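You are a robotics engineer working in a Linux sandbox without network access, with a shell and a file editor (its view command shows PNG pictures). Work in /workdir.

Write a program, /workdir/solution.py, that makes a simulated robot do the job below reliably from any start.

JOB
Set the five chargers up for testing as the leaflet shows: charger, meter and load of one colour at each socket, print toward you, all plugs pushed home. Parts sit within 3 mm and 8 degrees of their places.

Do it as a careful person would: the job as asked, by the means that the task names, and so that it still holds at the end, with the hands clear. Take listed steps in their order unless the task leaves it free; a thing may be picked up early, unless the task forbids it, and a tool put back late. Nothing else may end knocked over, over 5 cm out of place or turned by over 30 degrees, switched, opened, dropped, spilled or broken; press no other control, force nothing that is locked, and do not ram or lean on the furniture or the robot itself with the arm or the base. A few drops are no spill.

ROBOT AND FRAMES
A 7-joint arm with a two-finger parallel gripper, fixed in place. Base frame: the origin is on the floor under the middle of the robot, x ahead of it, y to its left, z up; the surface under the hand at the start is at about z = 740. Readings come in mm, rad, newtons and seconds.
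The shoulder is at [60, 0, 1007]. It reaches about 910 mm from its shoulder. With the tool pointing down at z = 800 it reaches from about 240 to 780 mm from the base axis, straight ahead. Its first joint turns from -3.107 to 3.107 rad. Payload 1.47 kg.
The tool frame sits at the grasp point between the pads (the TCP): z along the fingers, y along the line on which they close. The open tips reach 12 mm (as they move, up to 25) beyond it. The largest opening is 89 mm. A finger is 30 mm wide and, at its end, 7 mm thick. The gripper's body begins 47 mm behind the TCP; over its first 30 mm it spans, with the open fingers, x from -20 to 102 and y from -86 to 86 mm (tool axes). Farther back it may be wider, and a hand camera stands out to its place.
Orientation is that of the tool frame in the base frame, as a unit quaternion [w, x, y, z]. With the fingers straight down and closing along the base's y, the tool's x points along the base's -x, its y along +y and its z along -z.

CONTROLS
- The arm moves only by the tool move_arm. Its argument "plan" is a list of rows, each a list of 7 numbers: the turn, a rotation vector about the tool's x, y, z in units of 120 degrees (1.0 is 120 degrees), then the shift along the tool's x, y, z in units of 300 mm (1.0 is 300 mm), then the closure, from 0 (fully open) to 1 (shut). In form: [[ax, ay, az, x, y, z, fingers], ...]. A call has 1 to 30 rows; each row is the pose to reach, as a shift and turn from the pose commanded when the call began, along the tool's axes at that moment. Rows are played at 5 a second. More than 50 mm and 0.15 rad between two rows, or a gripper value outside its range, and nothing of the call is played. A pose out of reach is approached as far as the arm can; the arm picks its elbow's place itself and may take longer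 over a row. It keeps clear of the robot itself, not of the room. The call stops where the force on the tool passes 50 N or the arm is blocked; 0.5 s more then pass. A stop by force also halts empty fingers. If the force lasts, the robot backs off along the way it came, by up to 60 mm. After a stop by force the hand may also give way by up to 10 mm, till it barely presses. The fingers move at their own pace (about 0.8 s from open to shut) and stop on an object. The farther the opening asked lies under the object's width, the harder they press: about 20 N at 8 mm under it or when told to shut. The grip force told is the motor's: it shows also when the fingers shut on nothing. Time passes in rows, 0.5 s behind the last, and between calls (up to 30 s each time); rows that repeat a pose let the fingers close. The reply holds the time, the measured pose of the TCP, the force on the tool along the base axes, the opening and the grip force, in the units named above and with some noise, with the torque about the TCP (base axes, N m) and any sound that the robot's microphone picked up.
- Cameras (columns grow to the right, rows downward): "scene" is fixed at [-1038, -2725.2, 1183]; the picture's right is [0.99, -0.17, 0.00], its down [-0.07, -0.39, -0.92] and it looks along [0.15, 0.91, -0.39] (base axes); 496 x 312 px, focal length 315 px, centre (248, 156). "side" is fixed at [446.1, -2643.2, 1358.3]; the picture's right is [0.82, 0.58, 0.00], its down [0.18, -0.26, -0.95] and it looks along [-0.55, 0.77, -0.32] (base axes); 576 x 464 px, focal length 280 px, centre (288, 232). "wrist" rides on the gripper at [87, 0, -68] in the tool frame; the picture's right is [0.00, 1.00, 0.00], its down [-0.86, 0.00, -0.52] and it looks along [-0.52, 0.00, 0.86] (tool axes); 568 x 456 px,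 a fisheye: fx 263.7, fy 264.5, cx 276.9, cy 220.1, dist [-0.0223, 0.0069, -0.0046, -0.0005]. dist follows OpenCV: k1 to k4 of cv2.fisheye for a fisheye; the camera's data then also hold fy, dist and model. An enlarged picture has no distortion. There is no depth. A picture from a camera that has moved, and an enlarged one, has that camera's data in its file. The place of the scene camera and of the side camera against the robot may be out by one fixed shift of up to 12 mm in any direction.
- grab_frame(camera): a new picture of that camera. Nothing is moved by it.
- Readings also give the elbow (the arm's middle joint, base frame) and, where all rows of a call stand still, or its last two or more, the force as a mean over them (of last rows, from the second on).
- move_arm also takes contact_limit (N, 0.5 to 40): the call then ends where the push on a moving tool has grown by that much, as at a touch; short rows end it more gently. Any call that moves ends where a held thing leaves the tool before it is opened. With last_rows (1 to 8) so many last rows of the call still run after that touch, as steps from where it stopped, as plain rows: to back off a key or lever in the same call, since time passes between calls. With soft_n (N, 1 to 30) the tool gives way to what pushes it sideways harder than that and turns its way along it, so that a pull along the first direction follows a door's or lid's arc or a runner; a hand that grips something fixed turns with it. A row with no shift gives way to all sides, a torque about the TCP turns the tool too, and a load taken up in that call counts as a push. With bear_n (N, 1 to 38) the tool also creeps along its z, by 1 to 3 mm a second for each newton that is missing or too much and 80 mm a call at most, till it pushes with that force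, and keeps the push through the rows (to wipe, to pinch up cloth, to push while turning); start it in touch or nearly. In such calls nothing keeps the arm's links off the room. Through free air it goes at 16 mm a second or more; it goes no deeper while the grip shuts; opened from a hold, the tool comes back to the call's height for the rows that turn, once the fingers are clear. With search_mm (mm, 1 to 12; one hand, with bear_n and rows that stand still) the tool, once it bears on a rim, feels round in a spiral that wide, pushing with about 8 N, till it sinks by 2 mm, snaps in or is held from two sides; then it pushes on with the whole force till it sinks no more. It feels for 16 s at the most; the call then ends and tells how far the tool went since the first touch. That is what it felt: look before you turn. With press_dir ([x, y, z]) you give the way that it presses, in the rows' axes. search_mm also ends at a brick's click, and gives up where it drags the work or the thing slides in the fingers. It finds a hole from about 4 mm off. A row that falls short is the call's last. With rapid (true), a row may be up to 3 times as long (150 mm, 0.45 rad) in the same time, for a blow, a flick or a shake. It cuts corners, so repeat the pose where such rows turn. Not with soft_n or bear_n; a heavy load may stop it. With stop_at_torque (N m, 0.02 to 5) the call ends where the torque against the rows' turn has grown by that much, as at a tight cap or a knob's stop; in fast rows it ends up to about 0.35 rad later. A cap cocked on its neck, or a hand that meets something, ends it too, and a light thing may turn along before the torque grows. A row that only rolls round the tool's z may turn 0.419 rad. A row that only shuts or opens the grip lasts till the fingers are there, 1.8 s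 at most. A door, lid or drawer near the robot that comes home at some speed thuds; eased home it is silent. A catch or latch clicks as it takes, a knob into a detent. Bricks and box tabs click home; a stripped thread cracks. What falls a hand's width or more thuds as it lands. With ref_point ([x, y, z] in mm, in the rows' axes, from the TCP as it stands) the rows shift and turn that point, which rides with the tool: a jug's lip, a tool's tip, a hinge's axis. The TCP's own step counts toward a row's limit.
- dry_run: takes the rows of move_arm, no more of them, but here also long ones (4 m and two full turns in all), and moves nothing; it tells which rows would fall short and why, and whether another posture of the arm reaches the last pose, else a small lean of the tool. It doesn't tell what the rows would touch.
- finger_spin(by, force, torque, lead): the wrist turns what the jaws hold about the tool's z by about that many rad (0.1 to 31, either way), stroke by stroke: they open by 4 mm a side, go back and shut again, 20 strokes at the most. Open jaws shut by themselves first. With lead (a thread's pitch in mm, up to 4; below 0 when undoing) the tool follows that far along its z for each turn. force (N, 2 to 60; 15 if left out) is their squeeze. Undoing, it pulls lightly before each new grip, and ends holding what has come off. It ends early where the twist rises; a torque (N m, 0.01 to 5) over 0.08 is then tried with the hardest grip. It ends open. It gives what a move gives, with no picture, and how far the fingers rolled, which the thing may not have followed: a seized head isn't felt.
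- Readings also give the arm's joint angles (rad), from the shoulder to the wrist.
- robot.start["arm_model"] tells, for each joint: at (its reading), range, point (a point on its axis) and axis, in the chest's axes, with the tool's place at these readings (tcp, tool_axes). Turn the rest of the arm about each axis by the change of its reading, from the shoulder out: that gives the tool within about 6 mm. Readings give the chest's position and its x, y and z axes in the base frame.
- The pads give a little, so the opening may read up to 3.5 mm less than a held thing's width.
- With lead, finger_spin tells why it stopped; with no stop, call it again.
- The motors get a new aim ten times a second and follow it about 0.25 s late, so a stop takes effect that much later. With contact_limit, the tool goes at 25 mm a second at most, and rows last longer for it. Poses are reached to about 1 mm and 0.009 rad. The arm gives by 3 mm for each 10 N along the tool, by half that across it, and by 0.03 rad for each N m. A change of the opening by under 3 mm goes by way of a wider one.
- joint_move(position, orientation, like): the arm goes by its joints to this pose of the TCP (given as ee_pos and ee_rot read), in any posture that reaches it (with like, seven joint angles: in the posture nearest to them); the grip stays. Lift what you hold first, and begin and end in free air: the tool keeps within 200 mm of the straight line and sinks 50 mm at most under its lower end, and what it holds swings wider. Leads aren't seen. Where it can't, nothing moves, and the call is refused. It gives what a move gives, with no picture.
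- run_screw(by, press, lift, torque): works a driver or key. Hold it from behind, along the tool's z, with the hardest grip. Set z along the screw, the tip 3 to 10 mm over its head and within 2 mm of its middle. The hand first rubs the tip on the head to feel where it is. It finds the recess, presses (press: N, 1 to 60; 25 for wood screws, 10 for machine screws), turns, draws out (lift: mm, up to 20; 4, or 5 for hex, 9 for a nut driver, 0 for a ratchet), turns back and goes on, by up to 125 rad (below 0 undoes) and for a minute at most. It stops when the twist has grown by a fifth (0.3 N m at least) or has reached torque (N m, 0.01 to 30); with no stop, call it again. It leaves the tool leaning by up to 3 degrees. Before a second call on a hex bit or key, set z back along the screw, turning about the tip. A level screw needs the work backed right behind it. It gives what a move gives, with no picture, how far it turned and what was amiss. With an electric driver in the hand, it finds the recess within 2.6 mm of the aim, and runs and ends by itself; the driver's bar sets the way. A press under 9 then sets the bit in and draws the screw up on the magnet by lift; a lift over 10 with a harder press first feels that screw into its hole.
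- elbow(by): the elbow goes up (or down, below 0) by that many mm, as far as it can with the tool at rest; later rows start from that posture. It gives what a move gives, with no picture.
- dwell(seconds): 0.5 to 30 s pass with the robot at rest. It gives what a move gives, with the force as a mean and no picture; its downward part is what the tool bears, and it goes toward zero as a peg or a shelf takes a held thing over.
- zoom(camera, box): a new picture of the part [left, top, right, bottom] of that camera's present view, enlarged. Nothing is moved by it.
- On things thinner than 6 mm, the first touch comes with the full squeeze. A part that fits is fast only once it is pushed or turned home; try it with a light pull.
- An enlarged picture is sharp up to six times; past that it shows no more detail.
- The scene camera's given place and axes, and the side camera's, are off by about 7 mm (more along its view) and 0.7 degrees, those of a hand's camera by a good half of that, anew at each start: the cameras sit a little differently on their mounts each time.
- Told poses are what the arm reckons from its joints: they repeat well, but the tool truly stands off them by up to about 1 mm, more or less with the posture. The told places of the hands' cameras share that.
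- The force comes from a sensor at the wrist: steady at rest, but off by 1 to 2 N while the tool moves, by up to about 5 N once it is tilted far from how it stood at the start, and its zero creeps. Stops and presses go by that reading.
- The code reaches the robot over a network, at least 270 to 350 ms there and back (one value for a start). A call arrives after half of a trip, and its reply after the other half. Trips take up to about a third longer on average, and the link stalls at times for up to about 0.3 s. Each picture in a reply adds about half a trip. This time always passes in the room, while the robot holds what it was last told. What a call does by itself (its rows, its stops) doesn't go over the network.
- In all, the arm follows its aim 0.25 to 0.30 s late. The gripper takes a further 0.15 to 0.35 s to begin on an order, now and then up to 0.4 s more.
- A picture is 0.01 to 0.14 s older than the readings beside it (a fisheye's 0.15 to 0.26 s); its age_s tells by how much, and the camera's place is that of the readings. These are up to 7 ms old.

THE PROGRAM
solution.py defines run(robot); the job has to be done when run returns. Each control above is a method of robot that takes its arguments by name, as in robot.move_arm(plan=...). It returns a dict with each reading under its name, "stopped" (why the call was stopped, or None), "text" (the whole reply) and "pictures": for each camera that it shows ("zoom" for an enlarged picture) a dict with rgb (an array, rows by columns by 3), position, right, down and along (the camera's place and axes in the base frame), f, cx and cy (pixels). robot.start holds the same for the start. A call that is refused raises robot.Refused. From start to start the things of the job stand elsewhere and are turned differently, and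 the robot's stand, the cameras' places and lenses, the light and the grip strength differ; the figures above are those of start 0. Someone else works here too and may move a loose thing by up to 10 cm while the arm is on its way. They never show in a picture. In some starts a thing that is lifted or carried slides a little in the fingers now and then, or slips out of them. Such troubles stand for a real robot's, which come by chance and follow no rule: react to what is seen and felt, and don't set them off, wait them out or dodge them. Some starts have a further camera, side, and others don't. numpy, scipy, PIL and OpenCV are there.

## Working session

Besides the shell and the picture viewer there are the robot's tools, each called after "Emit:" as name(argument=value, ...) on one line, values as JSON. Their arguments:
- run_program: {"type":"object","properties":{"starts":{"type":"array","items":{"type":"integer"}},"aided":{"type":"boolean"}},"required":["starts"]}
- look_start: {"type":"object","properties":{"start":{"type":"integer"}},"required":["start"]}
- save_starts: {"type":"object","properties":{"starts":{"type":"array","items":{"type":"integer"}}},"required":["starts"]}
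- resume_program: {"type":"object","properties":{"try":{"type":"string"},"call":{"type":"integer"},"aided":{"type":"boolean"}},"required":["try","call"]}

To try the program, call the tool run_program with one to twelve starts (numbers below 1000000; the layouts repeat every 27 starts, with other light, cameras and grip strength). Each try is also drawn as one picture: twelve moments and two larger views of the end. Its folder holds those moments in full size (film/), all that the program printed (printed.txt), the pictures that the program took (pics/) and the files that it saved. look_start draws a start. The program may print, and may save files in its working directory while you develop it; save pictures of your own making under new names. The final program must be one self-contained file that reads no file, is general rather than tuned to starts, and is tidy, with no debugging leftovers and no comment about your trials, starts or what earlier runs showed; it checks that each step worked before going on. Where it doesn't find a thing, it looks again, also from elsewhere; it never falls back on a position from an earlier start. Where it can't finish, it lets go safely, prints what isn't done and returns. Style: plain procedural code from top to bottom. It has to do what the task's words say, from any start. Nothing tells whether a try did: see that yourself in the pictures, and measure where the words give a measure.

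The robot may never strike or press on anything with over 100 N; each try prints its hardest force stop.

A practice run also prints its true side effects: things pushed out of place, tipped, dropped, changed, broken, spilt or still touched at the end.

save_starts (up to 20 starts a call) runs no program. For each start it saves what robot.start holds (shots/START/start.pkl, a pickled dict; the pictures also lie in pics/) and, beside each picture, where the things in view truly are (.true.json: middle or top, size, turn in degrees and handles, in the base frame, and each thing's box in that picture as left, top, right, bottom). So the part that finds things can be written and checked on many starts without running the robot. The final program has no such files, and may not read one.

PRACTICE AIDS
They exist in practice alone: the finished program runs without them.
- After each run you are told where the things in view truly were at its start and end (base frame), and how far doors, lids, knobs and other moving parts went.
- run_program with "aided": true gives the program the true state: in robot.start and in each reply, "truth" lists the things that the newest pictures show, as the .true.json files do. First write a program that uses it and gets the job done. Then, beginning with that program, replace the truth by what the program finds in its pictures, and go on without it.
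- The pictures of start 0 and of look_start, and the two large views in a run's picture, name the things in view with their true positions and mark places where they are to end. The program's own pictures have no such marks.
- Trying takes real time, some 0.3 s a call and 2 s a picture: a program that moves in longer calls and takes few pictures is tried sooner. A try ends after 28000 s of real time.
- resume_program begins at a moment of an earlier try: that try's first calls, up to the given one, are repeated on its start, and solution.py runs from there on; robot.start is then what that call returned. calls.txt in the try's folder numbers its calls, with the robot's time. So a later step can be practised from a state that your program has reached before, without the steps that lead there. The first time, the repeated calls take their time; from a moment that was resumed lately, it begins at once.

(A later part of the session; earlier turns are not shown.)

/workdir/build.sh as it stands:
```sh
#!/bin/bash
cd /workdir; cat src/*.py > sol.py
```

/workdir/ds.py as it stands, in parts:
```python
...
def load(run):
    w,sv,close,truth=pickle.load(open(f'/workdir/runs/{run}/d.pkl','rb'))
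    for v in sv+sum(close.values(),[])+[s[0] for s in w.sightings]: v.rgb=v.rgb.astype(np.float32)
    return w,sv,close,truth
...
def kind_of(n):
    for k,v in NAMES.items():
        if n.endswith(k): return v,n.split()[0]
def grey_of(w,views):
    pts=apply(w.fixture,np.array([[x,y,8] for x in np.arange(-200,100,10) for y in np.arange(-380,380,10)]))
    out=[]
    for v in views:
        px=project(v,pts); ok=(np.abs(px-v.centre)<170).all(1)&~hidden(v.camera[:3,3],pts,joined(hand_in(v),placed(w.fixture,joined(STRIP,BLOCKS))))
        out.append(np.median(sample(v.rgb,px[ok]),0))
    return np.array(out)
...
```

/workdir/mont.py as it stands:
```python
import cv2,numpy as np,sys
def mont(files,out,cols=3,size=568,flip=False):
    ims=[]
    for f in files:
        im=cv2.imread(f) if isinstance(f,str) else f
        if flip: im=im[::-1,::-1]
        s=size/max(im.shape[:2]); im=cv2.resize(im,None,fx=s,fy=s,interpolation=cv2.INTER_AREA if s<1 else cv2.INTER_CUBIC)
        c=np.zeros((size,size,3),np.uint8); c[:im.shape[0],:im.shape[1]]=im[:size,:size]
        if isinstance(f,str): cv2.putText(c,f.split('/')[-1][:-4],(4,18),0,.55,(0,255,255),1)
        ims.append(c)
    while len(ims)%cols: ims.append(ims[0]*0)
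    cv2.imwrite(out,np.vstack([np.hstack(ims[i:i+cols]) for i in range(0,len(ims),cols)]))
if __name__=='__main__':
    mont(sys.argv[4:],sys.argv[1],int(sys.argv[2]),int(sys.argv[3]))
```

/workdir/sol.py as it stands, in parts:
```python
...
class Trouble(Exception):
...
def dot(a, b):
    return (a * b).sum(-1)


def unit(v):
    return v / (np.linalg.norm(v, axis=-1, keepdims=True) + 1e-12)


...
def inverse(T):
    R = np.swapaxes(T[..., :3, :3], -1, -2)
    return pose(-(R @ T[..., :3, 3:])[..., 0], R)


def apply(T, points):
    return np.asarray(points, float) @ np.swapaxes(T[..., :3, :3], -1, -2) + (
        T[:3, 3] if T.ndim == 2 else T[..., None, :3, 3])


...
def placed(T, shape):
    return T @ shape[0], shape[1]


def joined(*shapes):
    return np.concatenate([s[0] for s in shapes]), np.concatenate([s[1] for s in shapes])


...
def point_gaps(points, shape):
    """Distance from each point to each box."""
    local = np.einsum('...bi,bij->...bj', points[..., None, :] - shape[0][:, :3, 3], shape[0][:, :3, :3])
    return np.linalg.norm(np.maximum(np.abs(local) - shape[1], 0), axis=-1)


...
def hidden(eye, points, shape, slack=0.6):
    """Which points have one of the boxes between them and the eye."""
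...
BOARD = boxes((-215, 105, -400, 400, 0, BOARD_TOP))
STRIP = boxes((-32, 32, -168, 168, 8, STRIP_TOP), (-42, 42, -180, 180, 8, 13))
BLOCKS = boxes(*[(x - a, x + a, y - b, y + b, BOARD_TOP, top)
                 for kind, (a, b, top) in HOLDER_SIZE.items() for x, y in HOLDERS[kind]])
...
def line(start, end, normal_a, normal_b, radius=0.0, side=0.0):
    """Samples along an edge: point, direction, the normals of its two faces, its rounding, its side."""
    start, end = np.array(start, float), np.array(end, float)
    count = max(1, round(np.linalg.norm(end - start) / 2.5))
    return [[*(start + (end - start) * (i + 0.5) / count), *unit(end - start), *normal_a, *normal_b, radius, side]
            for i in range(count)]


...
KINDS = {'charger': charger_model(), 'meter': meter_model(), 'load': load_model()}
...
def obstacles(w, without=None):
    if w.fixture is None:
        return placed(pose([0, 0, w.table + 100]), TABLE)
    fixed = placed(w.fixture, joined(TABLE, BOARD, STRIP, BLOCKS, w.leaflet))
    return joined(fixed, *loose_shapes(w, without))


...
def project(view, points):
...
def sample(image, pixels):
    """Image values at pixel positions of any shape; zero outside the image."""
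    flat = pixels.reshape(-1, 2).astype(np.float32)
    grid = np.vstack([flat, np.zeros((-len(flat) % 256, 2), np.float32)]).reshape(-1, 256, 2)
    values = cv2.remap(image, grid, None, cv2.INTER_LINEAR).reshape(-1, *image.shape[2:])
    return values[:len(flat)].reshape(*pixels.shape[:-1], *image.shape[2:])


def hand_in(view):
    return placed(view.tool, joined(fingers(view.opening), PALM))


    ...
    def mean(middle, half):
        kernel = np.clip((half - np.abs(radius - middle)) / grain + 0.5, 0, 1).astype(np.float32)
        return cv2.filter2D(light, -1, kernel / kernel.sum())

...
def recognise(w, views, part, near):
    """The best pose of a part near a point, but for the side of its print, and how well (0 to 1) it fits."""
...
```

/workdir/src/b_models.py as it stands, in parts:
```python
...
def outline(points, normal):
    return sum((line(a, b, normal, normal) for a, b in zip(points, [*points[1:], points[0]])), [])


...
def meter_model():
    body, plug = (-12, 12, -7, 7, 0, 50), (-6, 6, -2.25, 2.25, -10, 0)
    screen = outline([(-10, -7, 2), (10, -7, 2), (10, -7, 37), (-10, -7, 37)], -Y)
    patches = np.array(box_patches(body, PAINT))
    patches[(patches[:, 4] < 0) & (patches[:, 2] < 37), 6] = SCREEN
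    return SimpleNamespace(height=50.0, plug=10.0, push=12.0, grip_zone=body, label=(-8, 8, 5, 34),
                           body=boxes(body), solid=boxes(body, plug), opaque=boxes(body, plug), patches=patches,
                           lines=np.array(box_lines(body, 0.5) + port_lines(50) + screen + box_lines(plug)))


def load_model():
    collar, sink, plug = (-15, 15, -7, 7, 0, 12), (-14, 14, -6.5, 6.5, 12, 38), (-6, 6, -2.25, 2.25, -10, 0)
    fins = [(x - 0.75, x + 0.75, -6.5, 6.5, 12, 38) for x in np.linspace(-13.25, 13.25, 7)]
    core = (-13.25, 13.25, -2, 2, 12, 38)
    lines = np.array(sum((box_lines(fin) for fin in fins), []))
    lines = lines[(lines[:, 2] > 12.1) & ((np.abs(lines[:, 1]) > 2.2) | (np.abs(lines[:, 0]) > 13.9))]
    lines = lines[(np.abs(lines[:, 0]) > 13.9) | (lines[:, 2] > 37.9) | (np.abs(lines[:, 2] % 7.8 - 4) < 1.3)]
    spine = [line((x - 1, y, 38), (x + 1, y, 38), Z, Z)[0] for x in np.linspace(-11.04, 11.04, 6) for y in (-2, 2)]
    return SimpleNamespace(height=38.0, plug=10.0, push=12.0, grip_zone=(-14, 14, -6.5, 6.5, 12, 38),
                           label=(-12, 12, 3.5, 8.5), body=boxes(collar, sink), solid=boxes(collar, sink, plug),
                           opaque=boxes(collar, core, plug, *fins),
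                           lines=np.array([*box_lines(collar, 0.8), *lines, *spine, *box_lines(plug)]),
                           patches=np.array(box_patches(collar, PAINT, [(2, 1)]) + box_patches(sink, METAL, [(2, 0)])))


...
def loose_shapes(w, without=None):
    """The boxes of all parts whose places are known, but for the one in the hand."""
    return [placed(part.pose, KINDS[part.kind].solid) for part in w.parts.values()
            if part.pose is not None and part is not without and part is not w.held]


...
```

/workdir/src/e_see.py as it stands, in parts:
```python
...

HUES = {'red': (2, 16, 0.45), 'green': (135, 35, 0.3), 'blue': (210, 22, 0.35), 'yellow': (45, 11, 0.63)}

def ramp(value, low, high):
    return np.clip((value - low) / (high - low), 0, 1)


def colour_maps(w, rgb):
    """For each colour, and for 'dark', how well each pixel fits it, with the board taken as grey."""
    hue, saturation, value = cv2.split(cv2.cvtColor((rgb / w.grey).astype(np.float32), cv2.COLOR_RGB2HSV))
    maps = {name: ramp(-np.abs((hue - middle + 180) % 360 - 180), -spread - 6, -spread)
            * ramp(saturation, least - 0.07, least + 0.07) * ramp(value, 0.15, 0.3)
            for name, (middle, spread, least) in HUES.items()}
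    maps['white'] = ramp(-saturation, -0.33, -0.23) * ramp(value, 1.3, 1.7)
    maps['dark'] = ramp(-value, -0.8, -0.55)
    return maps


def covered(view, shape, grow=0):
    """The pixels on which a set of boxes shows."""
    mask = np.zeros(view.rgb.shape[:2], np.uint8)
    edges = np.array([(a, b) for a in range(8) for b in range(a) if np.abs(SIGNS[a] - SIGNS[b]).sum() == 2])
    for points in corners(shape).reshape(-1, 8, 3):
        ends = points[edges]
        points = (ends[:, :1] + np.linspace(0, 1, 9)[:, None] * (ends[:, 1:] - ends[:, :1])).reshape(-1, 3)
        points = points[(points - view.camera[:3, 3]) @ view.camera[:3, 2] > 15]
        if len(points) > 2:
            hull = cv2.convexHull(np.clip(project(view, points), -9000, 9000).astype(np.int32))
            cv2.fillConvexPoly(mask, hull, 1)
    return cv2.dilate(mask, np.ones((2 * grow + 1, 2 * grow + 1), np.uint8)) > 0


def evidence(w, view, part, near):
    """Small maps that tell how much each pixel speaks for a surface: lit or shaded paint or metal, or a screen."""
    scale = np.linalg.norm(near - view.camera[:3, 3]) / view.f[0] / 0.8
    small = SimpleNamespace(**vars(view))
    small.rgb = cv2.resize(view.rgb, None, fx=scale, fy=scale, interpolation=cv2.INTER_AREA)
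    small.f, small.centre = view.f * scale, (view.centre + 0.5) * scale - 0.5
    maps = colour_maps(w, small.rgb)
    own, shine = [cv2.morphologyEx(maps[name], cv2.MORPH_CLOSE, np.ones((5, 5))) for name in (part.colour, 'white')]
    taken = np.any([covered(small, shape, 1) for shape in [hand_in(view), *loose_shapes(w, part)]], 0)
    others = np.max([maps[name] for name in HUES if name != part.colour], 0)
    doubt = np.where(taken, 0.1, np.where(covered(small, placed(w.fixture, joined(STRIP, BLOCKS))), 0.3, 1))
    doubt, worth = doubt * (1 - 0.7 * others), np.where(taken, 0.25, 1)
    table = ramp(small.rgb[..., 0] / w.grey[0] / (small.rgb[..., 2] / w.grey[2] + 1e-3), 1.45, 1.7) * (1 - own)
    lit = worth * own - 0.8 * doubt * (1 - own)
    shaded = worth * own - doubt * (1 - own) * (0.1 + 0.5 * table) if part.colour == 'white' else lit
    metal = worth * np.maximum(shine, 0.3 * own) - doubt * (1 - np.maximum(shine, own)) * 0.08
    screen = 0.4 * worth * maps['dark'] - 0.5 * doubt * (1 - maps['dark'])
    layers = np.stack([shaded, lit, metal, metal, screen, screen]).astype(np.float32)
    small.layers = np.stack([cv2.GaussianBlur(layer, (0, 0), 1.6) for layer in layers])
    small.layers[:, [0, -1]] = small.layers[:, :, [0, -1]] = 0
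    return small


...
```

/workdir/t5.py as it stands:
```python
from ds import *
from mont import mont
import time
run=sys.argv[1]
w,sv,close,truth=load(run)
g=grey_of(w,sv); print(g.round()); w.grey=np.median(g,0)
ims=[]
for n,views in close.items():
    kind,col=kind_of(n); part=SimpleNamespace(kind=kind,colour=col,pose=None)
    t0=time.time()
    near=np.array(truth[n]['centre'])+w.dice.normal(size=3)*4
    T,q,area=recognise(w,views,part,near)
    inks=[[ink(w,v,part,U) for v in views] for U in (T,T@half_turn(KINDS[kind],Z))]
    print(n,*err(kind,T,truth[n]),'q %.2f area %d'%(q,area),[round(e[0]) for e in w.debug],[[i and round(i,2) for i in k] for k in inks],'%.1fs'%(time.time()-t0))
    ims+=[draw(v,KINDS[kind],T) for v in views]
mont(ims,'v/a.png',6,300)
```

View /workdir/v/a.png

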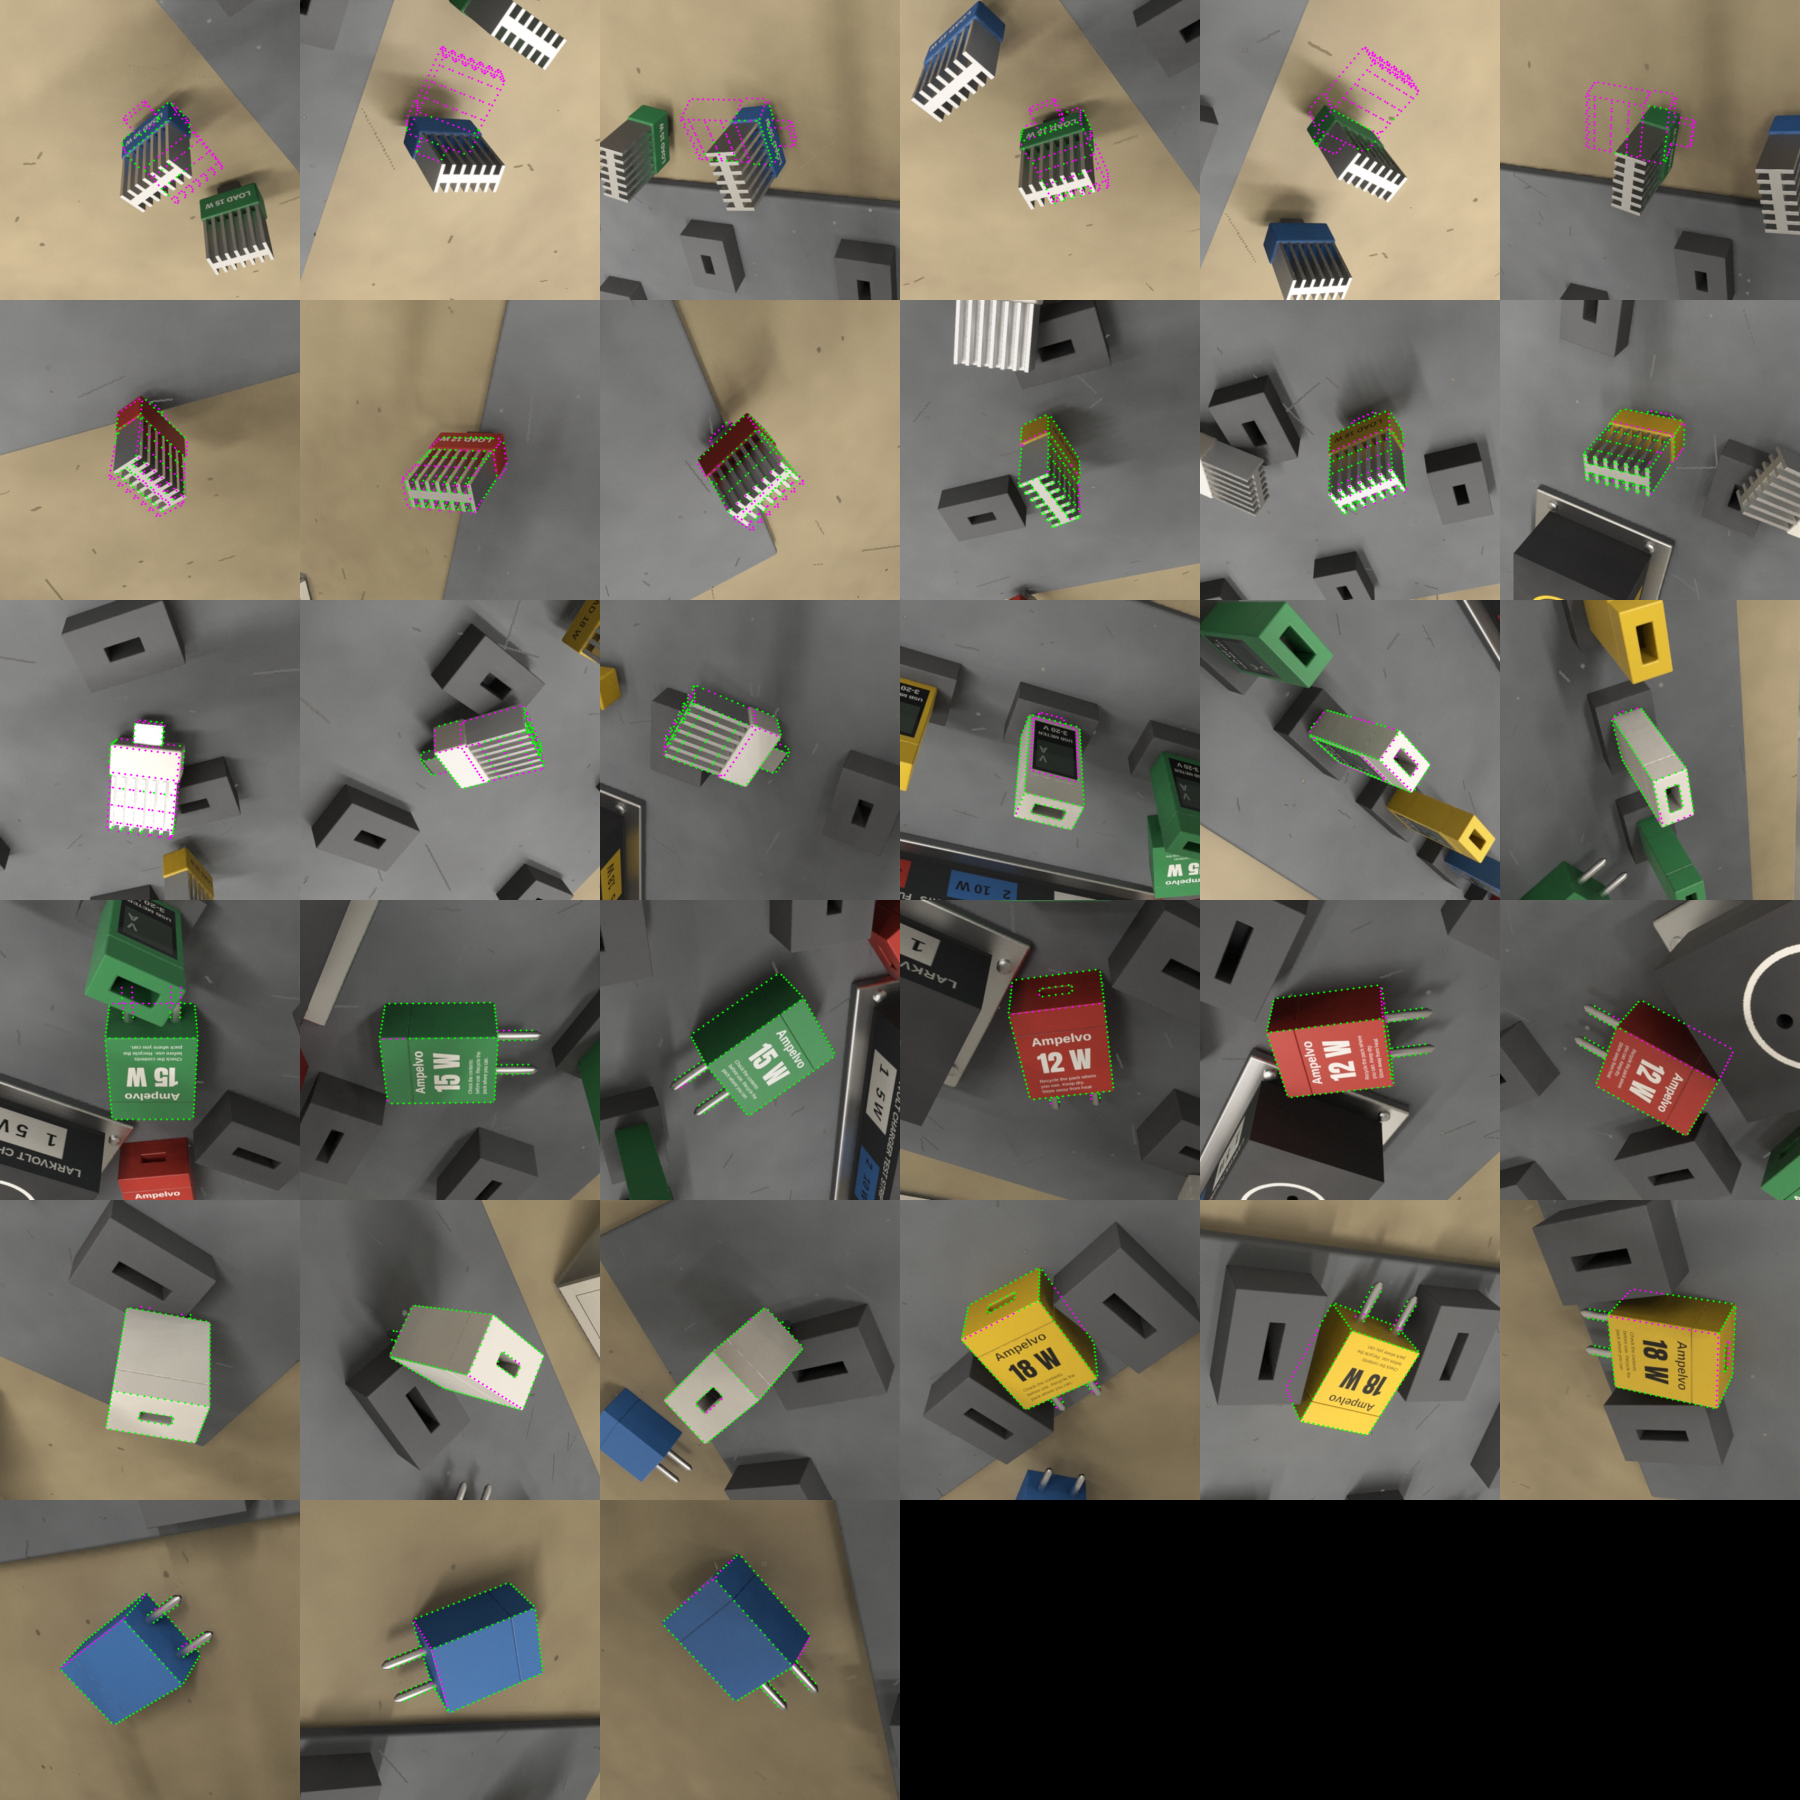

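```bash
cd /workdir && cat > t6.py <<'E'
from ds import *
from mont import mont
w,sv,close,truth=load('012_start6')
w.grey=np.median(grey_of(w,sv),0)
ims=[]
def rect(v,T,o,a,b,ra,rb):
    A,B=np.meshgrid(np.arange(ra[0],ra[1],0.1),np.arange(rb[1],rb[0],-0.1))
    P=apply(T,(np.array(o)+A[...,None]*a+B[...,None]*b).reshape(-1,3)).reshape(*A.shape,3)
    im=np.clip(sample(v.rgb,project(v,P))*1.3,0,255).astype(np.uint8)[...,::-1].copy()
    for x in range(ra[0],ra[1]):
        if x%2==0: cv2.line(im,((x-ra[0])*10,0),((x-ra[0])*10,14 if x%10 else 30),(0,255,255),1)
    for y in range(rb[0],rb[1]):
        if y%2==0: cv2.line(im,(0,(rb[1]-y)*10),(14 if y%10 else 30,(rb[1]-y)*10),(0,255,255),1)
        if y%10==0: cv2.putText(im,str(y),(32,(rb[1]-y)*10+4),0,.4,(0,255,255),1)
    return im
for n,vi in (('yellow test load',(1,2)),('white test load',(2,)),('white usb meter',(0,))):
    kind,col=kind_of(n); part=SimpleNamespace(kind=kind,colour=col,pose=None); views=close[n]
    T,q,area=recognise(w,views,part,np.array(truth[n]['centre']))
    for i in vi:
        v=views[i]; s=np.sign(apply(inverse(T),v.camera[:3,3])[1])
        ims.append(rect(v,T,[0,7*s,0],X,Z,(-30,30),(-8,52)))
    if n[0]=='y':
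        ims.append(rect(views[0],T,[0,0,38],X,Y,(-30,30),(-30,30)))
        v=views[0]; s=np.sign(apply(inverse(T),v.camera[:3,3])[0])
        ims.append(rect(v,T,[15*s,0,0],Y,Z,(-30,30),(-8,52)))
mont(ims,'v/a.png',3,600)
E
python t6.py
cat > t7.py <<'E'
from ds import *
for run in ('012_start0','012_start6','012_start8','012_start22'):
    w,sv,close,truth=load(run)
    g=np.median(grey_of(w,sv),0); print(run,g)
    def stat(name,c):
        if len(c)<5: return
        h=cv2.cvtColor((c/g)[None].astype(np.float32),cv2.COLOR_RGB2HSV)[0]; h[:,0]=(h[:,0]+30)%360-30
        print('  %-8s'%name,np.percentile(h[:,0],[3,50,97]).round(),np.percentile(h[:,1],[3,50,97]).round(2),np.percentile(h[:,2],[3,50,97]).round(2))
    tab=[];brd=[]
    for n,views in close.items():
        for v in views:
            pts=np.array([[x,y,0] for x in np.arange(-250,150,6) for y in np.arange(-520,520,6)],float)
            ont=point_gaps(pts,BOARD)[:,0]>8; onb=point_gaps(pts,BOARD)[:,0]==0; pts[onb,2]=8
            P=apply(w.fixture,pts); px=project(v,P); ok=((px>5)&(px<560)).all(1)
            for t in truth.values():
                if kind_of(t['name']):
                    c=np.array(t['centre']); d=np.linalg.norm(np.cross(c-v.camera[:3,3],unit(P-v.camera[:3,3])),axis=1); ok&=d>38
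            ok&=~hidden(v.camera[:3,3],P+Z,joined(hand_in(v),placed(w.fixture,joined(STRIP,BLOCKS))))
            tab.append(sample(v.rgb,px)[ok&ont]); brd.append(sample(v.rgb,px)[ok&onb])
    stat('table',np.concatenate(tab)); stat('board',np.concatenate(brd))
    w.grey=g
    for n,views in close.items():
        kind,col=kind_of(n)
        if kind!='charger': continue
        part=SimpleNamespace(kind=kind,colour=col,pose=None)
        T,q,area=recognise(w,views,part,np.array(truth[n]['centre']))
        pa=KINDS[kind].patches; P=apply(T,pa[:,:3]); N=unit(pa[:,3:6])@T[:3,:3].T; c=[]
        for v in views:
            ok=(dot(N,unit(v.camera[:3,3]-P))>0.2)&~hidden(v.camera[:3,3],P+N,obstacles(w))&((pa[:,4]==0)|(pa[:,2]>38)|(np.abs(pa[:,0])>13))
            c.append(sample(v.rgb,project(v,P))[ok])
        stat(col+' %.2f'%q,np.concatenate(c))
E
python t7.py
```

```text
012_start0 [84.80835 82.94092 78.33496]
  table    [36. 39. 42.] [0.24 0.28 0.32] [1.19 1.88 2.22]
  board    [  7. 197. 303.] [0.   0.02 0.13] [0.8  1.22 1.62]
  green 0.80 [113. 131. 136.] [0.32 0.47 0.54] [0.44 1.12 1.78]
  red 0.89 [3. 5. 7.] [0.55 0.72 0.84] [0.66 1.28 2.25]
  white 0.81 [26. 37. 50.] [0.06 0.1  0.14] [0.6  1.32 2.61]
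  yellow 0.84 [43. 45. 46.] [0.54 0.77 0.83] [1.06 1.77 2.43]
  blue 0.82 [211. 214. 216.] [0.54 0.62 0.68] [0.69 0.98 1.75]
012_start6 [90.17407  90.08008  87.805664]
  table    [36. 38. 40.] [0.24 0.29 0.31] [1.23 1.69 2.3 ]
  board    [ 15. 228. 295.] [0.   0.02 0.17] [0.76 1.24 1.6 ]
  green 0.88 [130. 133. 136.] [0.39 0.52 0.61] [0.42 0.85 1.66]
  red 0.87 [2. 4. 6.] [0.58 0.71 0.8 ] [0.4  0.85 2.2 ]
  white 0.92 [29. 34. 38.] [0.06 0.1  0.14] [1.36 2.02 2.67]
  yellow 0.83 [42. 45. 47.] [0.63 0.73 0.82] [0.59 1.65 2.83]
  blue 0.81 [212. 214. 217.] [0.53 0.65 0.69] [0.76 1.14 1.97]
012_start8 [94.87305 94.90674 97.7207 ]
  table    [37. 39. 41.] [0.24 0.28 0.32] [1.28 1.94 2.33]
  board    [ 19. 137. 251.] [0.   0.01 0.08] [0.8  1.28 1.65]
  green 0.89 [128. 132. 135.] [0.37 0.52 0.57] [0.64 0.94 1.84]
  red 0.81 [-2.  4.  5.] [0.55 0.7  0.77] [0.37 1.26 2.13]
  blue 0.92 [213. 215. 218.] [0.4  0.53 0.58] [0.61 1.16 1.85]
  white 0.88 [35. 39. 43.] [0.08 0.11 0.16] [1.05 1.94 2.38]
012_start22 [91.33594 95.81543 99.66846]
  table    [36. 38. 40.] [0.25 0.28 0.31] [1.14 1.73 2.07]
  board    [  9. 198. 296.] [0.   0.01 0.08] [0.73 1.13 1.48]
  green 0.74 [117. 132. 137.] [0.08 0.48 0.57] [0.45 1.08 1.68]
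  red 0.78 [2. 4. 6.] [0.55 0.73 0.81] [0.4  1.02 1.95]
  white 0.84 [31. 36. 48.] [0.09 0.1  0.15] [0.73 1.49 2.37]
  blue 0.65 [212. 214. 217.] [0.46 0.58 0.65] [0.63 0.9  1.74]
```

View /workdir/v/a.png

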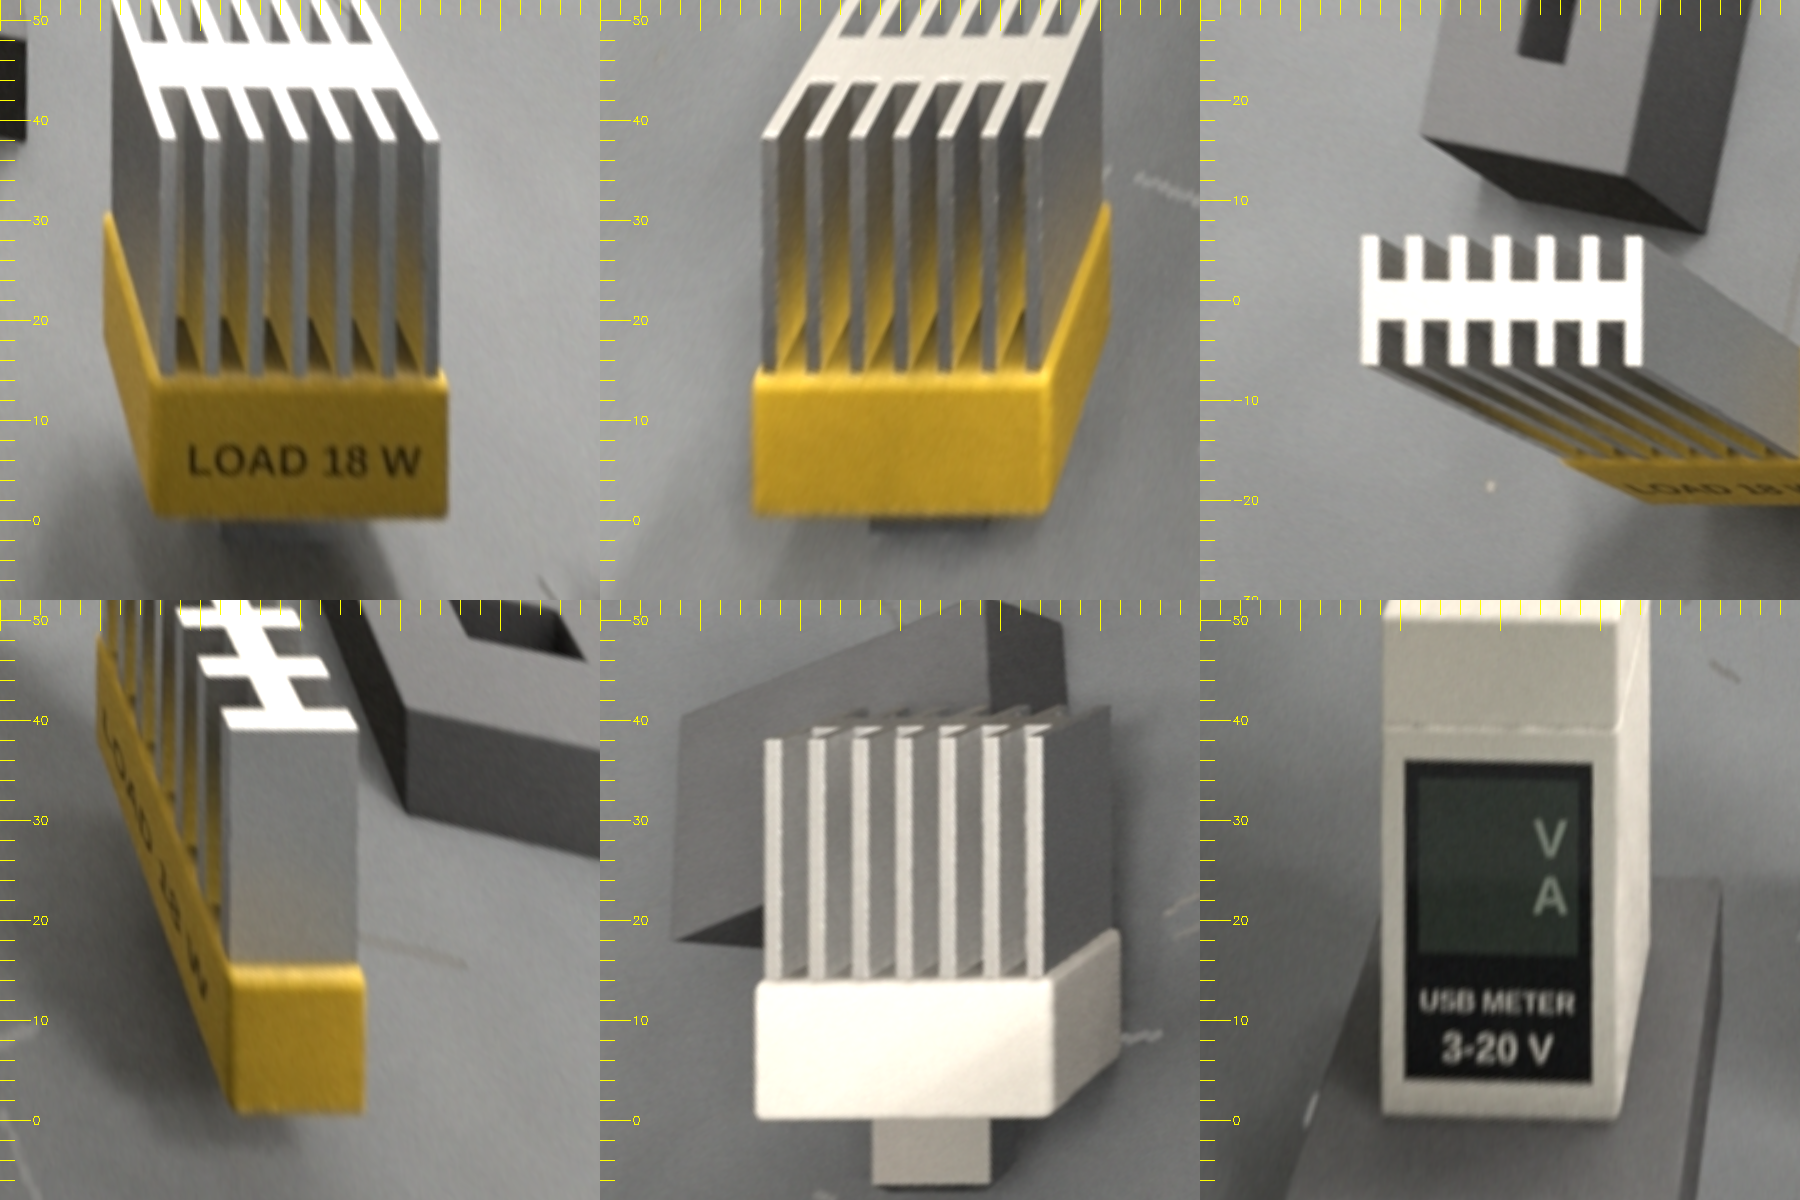

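```bash
cd /workdir && python - <<'E'
import re
p='src/b_models.py'; s=open(p).read()
s=s.replace("screen = outline([(-10, -7, 2), (10, -7, 2), (10, -7, 37), (-10, -7, 37)], -Y)","screen = outline([(-9.5, -7, 3.8), (9.5, -7, 3.8), (9.5, -7, 35.9), (-9.5, -7, 35.9)], -Y)")
s=s.replace("(-15, 15, -7, 7, 0, 12), (-14, 14, -6.5, 6.5, 12, 38)","(-15, 15, -7, 7, 0, 14), (-14, 14, -6.5, 6.5, 14, 38)")
s=s.replace("-6.5, 6.5, 12, 38) for x","-6.5, 6.5, 14, 38) for x").replace("core = (-13.25, 13.25, -2, 2, 12, 38)","core = (-13.25, 13.25, -2, 2, 14, 38)").replace("lines[:, 2] > 12.1","lines[:, 2] > 14.1")
s=s.replace("grip_zone=(-14, 14, -6.5, 6.5, 12, 38)","grip_zone=sink").replace("label=(-12, 12, 3.5, 8.5)","label=(-12, 12, 4, 8)").replace("(np.abs(lines[:, 2] % 7.8 - 4) < 1.3)","(np.abs(lines[:, 2] % 7.2 - 4) < 1.2)")
open(p,'w').write(s)
p='src/e_see.py'; s=open(p).read()
a=s.index("def colour_maps"); b=s.index("def covered")
s=s[:a]+'''def colour_maps(w, rgb):
    """For each colour, for the table and for 'dark', how well each pixel fits it, with the board taken as grey."""
    hue, saturation, value = cv2.split(cv2.cvtColor((rgb / w.grey).astype(np.float32), cv2.COLOR_RGB2HSV))

    def near(middle, spread):
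        return ramp(-np.abs((hue - middle + 180) % 360 - 180), -spread - 6, -spread)

    maps = {name: near(middle, spread) * ramp(saturation, least - 0.07, least + 0.07) * ramp(value, 0.15, 0.3)
            for name, (middle, spread, least) in HUES.items()}
    creamy = near(37, 14) * ramp(saturation, 0.04, 0.07) * ramp(value, 0.6, 1.0)
    maps['white'] = ramp(-saturation, -0.21, -0.17) * np.maximum(ramp(value, 1.6, 2.0), creamy)
    maps['table'] = near(38, 8) * ramp(saturation, 0.18, 0.22) * ramp(-saturation, -0.48, -0.4)
    maps['dark'] = ramp(-value, -0.8, -0.55)
    return maps


'''+s[b:]
s=s.replace("'yellow': (45, 11, 0.63)","'yellow': (45, 11, 0.55)")
a=s.index("    own, shine = ["); b=s.index("    layers = np.stack")
s=s[:a]+'''    own = cv2.morphologyEx(cv2.medianBlur(maps[part.colour], 3), cv2.MORPH_CLOSE, np.ones((5, 5)))
    table = cv2.morphologyEx(maps['table'], cv2.MORPH_OPEN, np.ones((5, 5)))
    taken = np.any([covered(small, shape, 1) for shape in [hand_in(view), *loose_shapes(w, part)]], 0)
    others = np.max([maps[name] for name in HUES if name != part.colour], 0)
    doubt = np.where(taken, 0.1, np.where(covered(small, placed(w.fixture, joined(STRIP, BLOCKS))), 0.3, 1))
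    doubt, worth = doubt * (1 - 0.7 * others), np.where(taken, 0.25, 1)
    light = np.log(small.rgb.mean(2) + 20)
    ribbed = ramp(cv2.blur(np.abs(light - cv2.GaussianBlur(light, (0, 0), 1.5)), (5, 5)), 0.02, 0.06)
    foreign = np.max([maps['white'], ribbed, ~covered(small, placed(w.fixture, BOARD), 3)], 0) * (1 - table)
    lit = worth * own - 0.8 * doubt * (1 - own)
    shaded = worth * own - doubt * (1 - own) * (0.2 + 0.6 * table) if part.colour == 'white' else lit
    metal = 0.6 * worth * foreign * (1 - others) - doubt * (0.2 * (1 - foreign) + 0.5 * table)
    screen = 0.4 * worth * maps['dark'] - 0.5 * doubt * (1 - maps['dark'])
'''+s[b:]
open(p,'w').write(s)
E
./build.sh; sed -i 's/; print(g.round())//' t5.py; for r in 6 0 8 22; do python t5.py 012_start$r | cut -c1-200; echo; done
```

```text
blue test load [ 0.5  0.7 -0. ] 0.3 0 -37.6 -38.0 q 0.87 area 601 [128, 59] [[0.25, None, 0.25], [None, 0.0, None]] 0.4s
green test load [ 0.8 -0.3  0.3] 0.3 0 121.3 -59.0 q 0.87 area 526 [125, 68] [[None, None, None], [0.31, None, None]] 0.4s
red test load [-0.2  0.2  0.5] 0.3 0 65.9 66.0 q 0.89 area 576 [134, 30] [[None, 0.32, None], [0.0, None, 0.0]] 0.4s
yellow test load [ 0.7 -0.5  0.4] 0.2 0 56.0 -124.0 q 0.79 area 573 [113, 112, 39] [[None, None, 0.0], [0.0, 0.08, None]] 0.5s
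white test load [0.2 0.3 0.2] 65.0 65 -64.2 116.0 q 0.69 area 813 [100, 100, 59] [[0.0, 0.0, 0.0], [None, None, None]] 0.8s
white usb meter [-0.3  0.2  0.1] 0.0 0 -44.4 -45.0 q 0.83 area 598 [93, 93, 93, 71, 71, 71, 61, 61, 61, 52, 52, 52] [[0.95, None, None], [None, None, None]] 0.7s
green wall charger [0.4 0.  0.1] 89.7 90 162.6 -17.0 q 0.88 area 1607 [129, 129, 128, 113, 113, 113] [[None, None, None], [0.27, 0.26, 0.19]] 0.9s
red wall charger [0.  0.5 0.2] 89.6 90 170.6 171.0 q 0.87 area 1613 [129, 129, 129, 109, 109, 109] [[0.3, 0.26, 0.26], [None, None, None]] 0.9s
white wall charger [-0.5  0.4  0.6] 7.4 7 -21.4 158.0 q 0.92 area 1547 [130, 130, 130, 120, 119, 119] [[0.0, None, None], [None, None, None]] 0.8s
yellow wall charger [0.  0.3 0.5] 89.7 90 -149.9 -150.0 q 0.83 area 1788 [138, 138, 137, 119, 119, 119] [[0.31, 0.29, 0.31], [None, None, None]] 0.9s
blue wall charger [-0.8  0.6  0.3] 90.1 90 -17.1 163.0 q 0.80 area 1854 [139, 138, 138, 115, 115, 115] [[0.0, 0.0, 0.0], [None, None, None]] 0.9s

green test load [ 0.2  0.1 -0.4] 0.2 0 -80.3 100.0 q 0.88 area 559 [129, 40, 37] [[0.0, 0.0, None], [None, None, 0.26]] 0.4s
blue test load [ 0.2  0.3 -0.4] 0.2 0 25.6 -155.0 q 0.85 area 414 [117, 39] [[None, None, None], [0.26, None, None]] 0.4s
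red test load [-0.2  0.  -0.2] 0.5 0 7.0 7.0 q 0.89 area 576 [132, 40] [[None, None, 0.33], [0.0, 0.0, None]] 0.4s
white test load [ 0.1  0.  -0.1] 0.2 0 -179.9 0.0 q 0.85 area 566 [124, 64, 41] [[0.0, 0.0, None], [None, None, 0.11]] 0.8s
yellow test load [-0.   0.1 -0.2] 0.0 0 -21.5 159.0 q 0.84 area 520 [122, 42, 30] [[None, None, 0.0], [None, 0.15, None]] 0.4s
green wall charger [-0.  -0.2 -0.5] 89.8 90 -113.4 -113.0 q 0.80 area 1733 [131, 131, 131, 112, 112, 112] [[0.28, 0.24, 0.28], [None, None, None]] 0.9s
red wall charger [-0.3  0.2 -0.1] 89.8 90 -156.7 -157.0 q 0.89 area 1642 [126, 126, 126, 109, 109, 109] [[0.31, 0.26, 0.28], [None, None, None]] 0.9s
white wall charger [-0.1  0.  -0.4] 89.7 90 -36.1 144.0 q 0.81 area 1853 [140, 140, 140, 115, 115, 114] [[None, None, None], [0.25, 0.22, 0.24]] 1.0s
yellow wall charger [-0.1 -0.6  0.2] 90.6 91 1.8 2.0 q 0.84 area 1544 [136, 136, 136, 111, 111, 111] [[0.33, 0.31, 0.29], [None, None, None]] 1.0s
blue wall charger [ 0.4 -0.3 -0.2] 90.0 90 -21.5 -22.0 q 0.82 area 1617 [131, 131, 130, 112, 112, 111] [[0.25, 0.23, 0.27], [None, None, None]] 1.0s

green test load [-0.4 -0.4 -0. ] 0.3 0 -11.6 168.0 q 0.82 area 487 [117] [[None, None, 0.0], [None, 0.34, None]] 0.4s
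blue test load [-0.5 -0.7 -0.1] 0.2 0 112.6 -68.0 q 0.82 area 497 [114, 114, 44] [[None, 0.0, None], [0.28, None, 0.15]] 0.6s
red test load [ 0.4  0.1 -0.3] 0.4 0 163.8 164.0 q 0.86 area 566 [127, 59, 31] [[None, 0.35, None], [0.0, None, 0.0]] 0.5s
yellow test load [ 0.4  0.2 -0.3] 0.0 0 -65.8 -66.0 q 0.85 area 442 [119, 52, 42] [[0.19, None, None], [None, None, None]] 0.5s
white test load [-0.3 -0.2  8. ] 175.4 0 -87.6 91.0 q 0.42 area 600 [32, 31, 31] [[None, None, None], [0.0, None, None]] 0.8s
white usb meter [ 0.3 -0.4 -0.3] 0.2 0 -45.1 -45.0 q 0.93 area 474 [78, 78, 78, 70, 70, 70, 65, 65, 65, 61, 61, 61] [[0.97, None, None], [None, None, None]] 0.9s
green wall charger [ 0.   0.3 -0.2] 89.7 90 143.6 -36.0 q 0.89 area 1616 [148, 148, 148, 129, 129, 129] [[None, None, None], [0.27, 0.19, 0.28]] 1.0s
red wall charger [-0.2 -0.6 -0.2] 90.2 90 51.4 -129.0 q 0.80 area 1588 [129, 129, 129, 115, 115, 115] [[None, None, None], [0.31, 0.26, 0.28]] 1.1s
blue wall charger [ 0.2 -0.5 -0.1] 55.0 55 -88.9 -89.0 q 0.92 area 1554 [141, 141, 140, 122, 122, 122] [[0.3, 0.27, None], [None, None, None]] 1.2s
white wall charger [-0.4  0.2 -0.1] 89.7 90 -48.2 132.0 q 0.88 area 2009 [161, 161, 161, 140, 140, 140] [[0.0, 0.0, 0.0], [None, None, None]] 1.2s

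green test load [-1.1 -1.   1. ] 92.9 92 164.2 174.0 q 0.70 area 573 [77, 77, 76] [[None, None, 0.28], [None, 0.0, None]] 0.6s
blue test load [-0.5  0.5  1.3] 0.9 0 148.4 -32.0 q 0.68 area 524 [89, 87, 50] [[None, 0.0, None], [None, None, 0.4]] 0.5s
red test load [-1.6 -0.8  1.5] 0.8 0 -52.8 128.0 q 0.72 area 522 [95, 51, 44] [[0.0, None, None], [None, 0.19, None]] 0.4s
white test load [-0.3 -0.2  1.2] 0.6 0 -163.8 -163.0 q 0.73 area 562 [101, 34, 24] [[None, 0.15, None], [None, None, 0.0]] 0.8s
yellow test load [-0.5  0.1  1.5] 1.3 0 -178.8 1.0 q 0.72 area 533 [97, 97, 64] [[None, 0.0, None], [None, None, 0.36]] 0.6s
white usb meter [-0.8 -0.5  0.7] 7.7 8 -43.8 -43.0 q 0.75 area 451 [61, 61, 61, 53, 53, 53, 44, 44, 44, 41, 41, 41] [[0.96, None, None], [None, None, None]] 0.9s
green usb meter [-0.9 -0.3  0.8] 60.9 61 -45.4 -45.0 q 0.75 area 576 [71, 70, 70, 66, 65, 65, 54, 54, 53, 53, 53, 53] [[0.88, None, None], [None, None, None]] 1.0s
green wall charger [-1.3 -0.3  0.2] 89.8 90 136.2 -44.0 q 0.74 area 1309 [97, 97, 97, 84, 84, 84] [[None, None, None], [0.26, None, None]] 0.9s
red wall charger [-0.2 -1.   0.6] 90.3 90 -117.9 -118.0 q 0.78 area 1658 [114, 114, 114, 96, 96, 95] [[0.3, 0.25, 0.3], [None, None, None]] 0.9s
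white wall charger [-0.1 -1.3  0.7] 90.0 90 94.1 -86.0 q 0.83 area 1859 [140, 139, 139, 115, 115, 115] [[None, None, None], [0.24, 0.22, 0.24]] 0.8s
blue wall charger [ 0.4 -1.4  0.6] 89.4 90 -144.1 -144.0 q 0.65 area 1947 [120, 120, 119, 106, 106, 106] [[None, None, None], [0.0, 0.0, 0.0]] 0.8s
```

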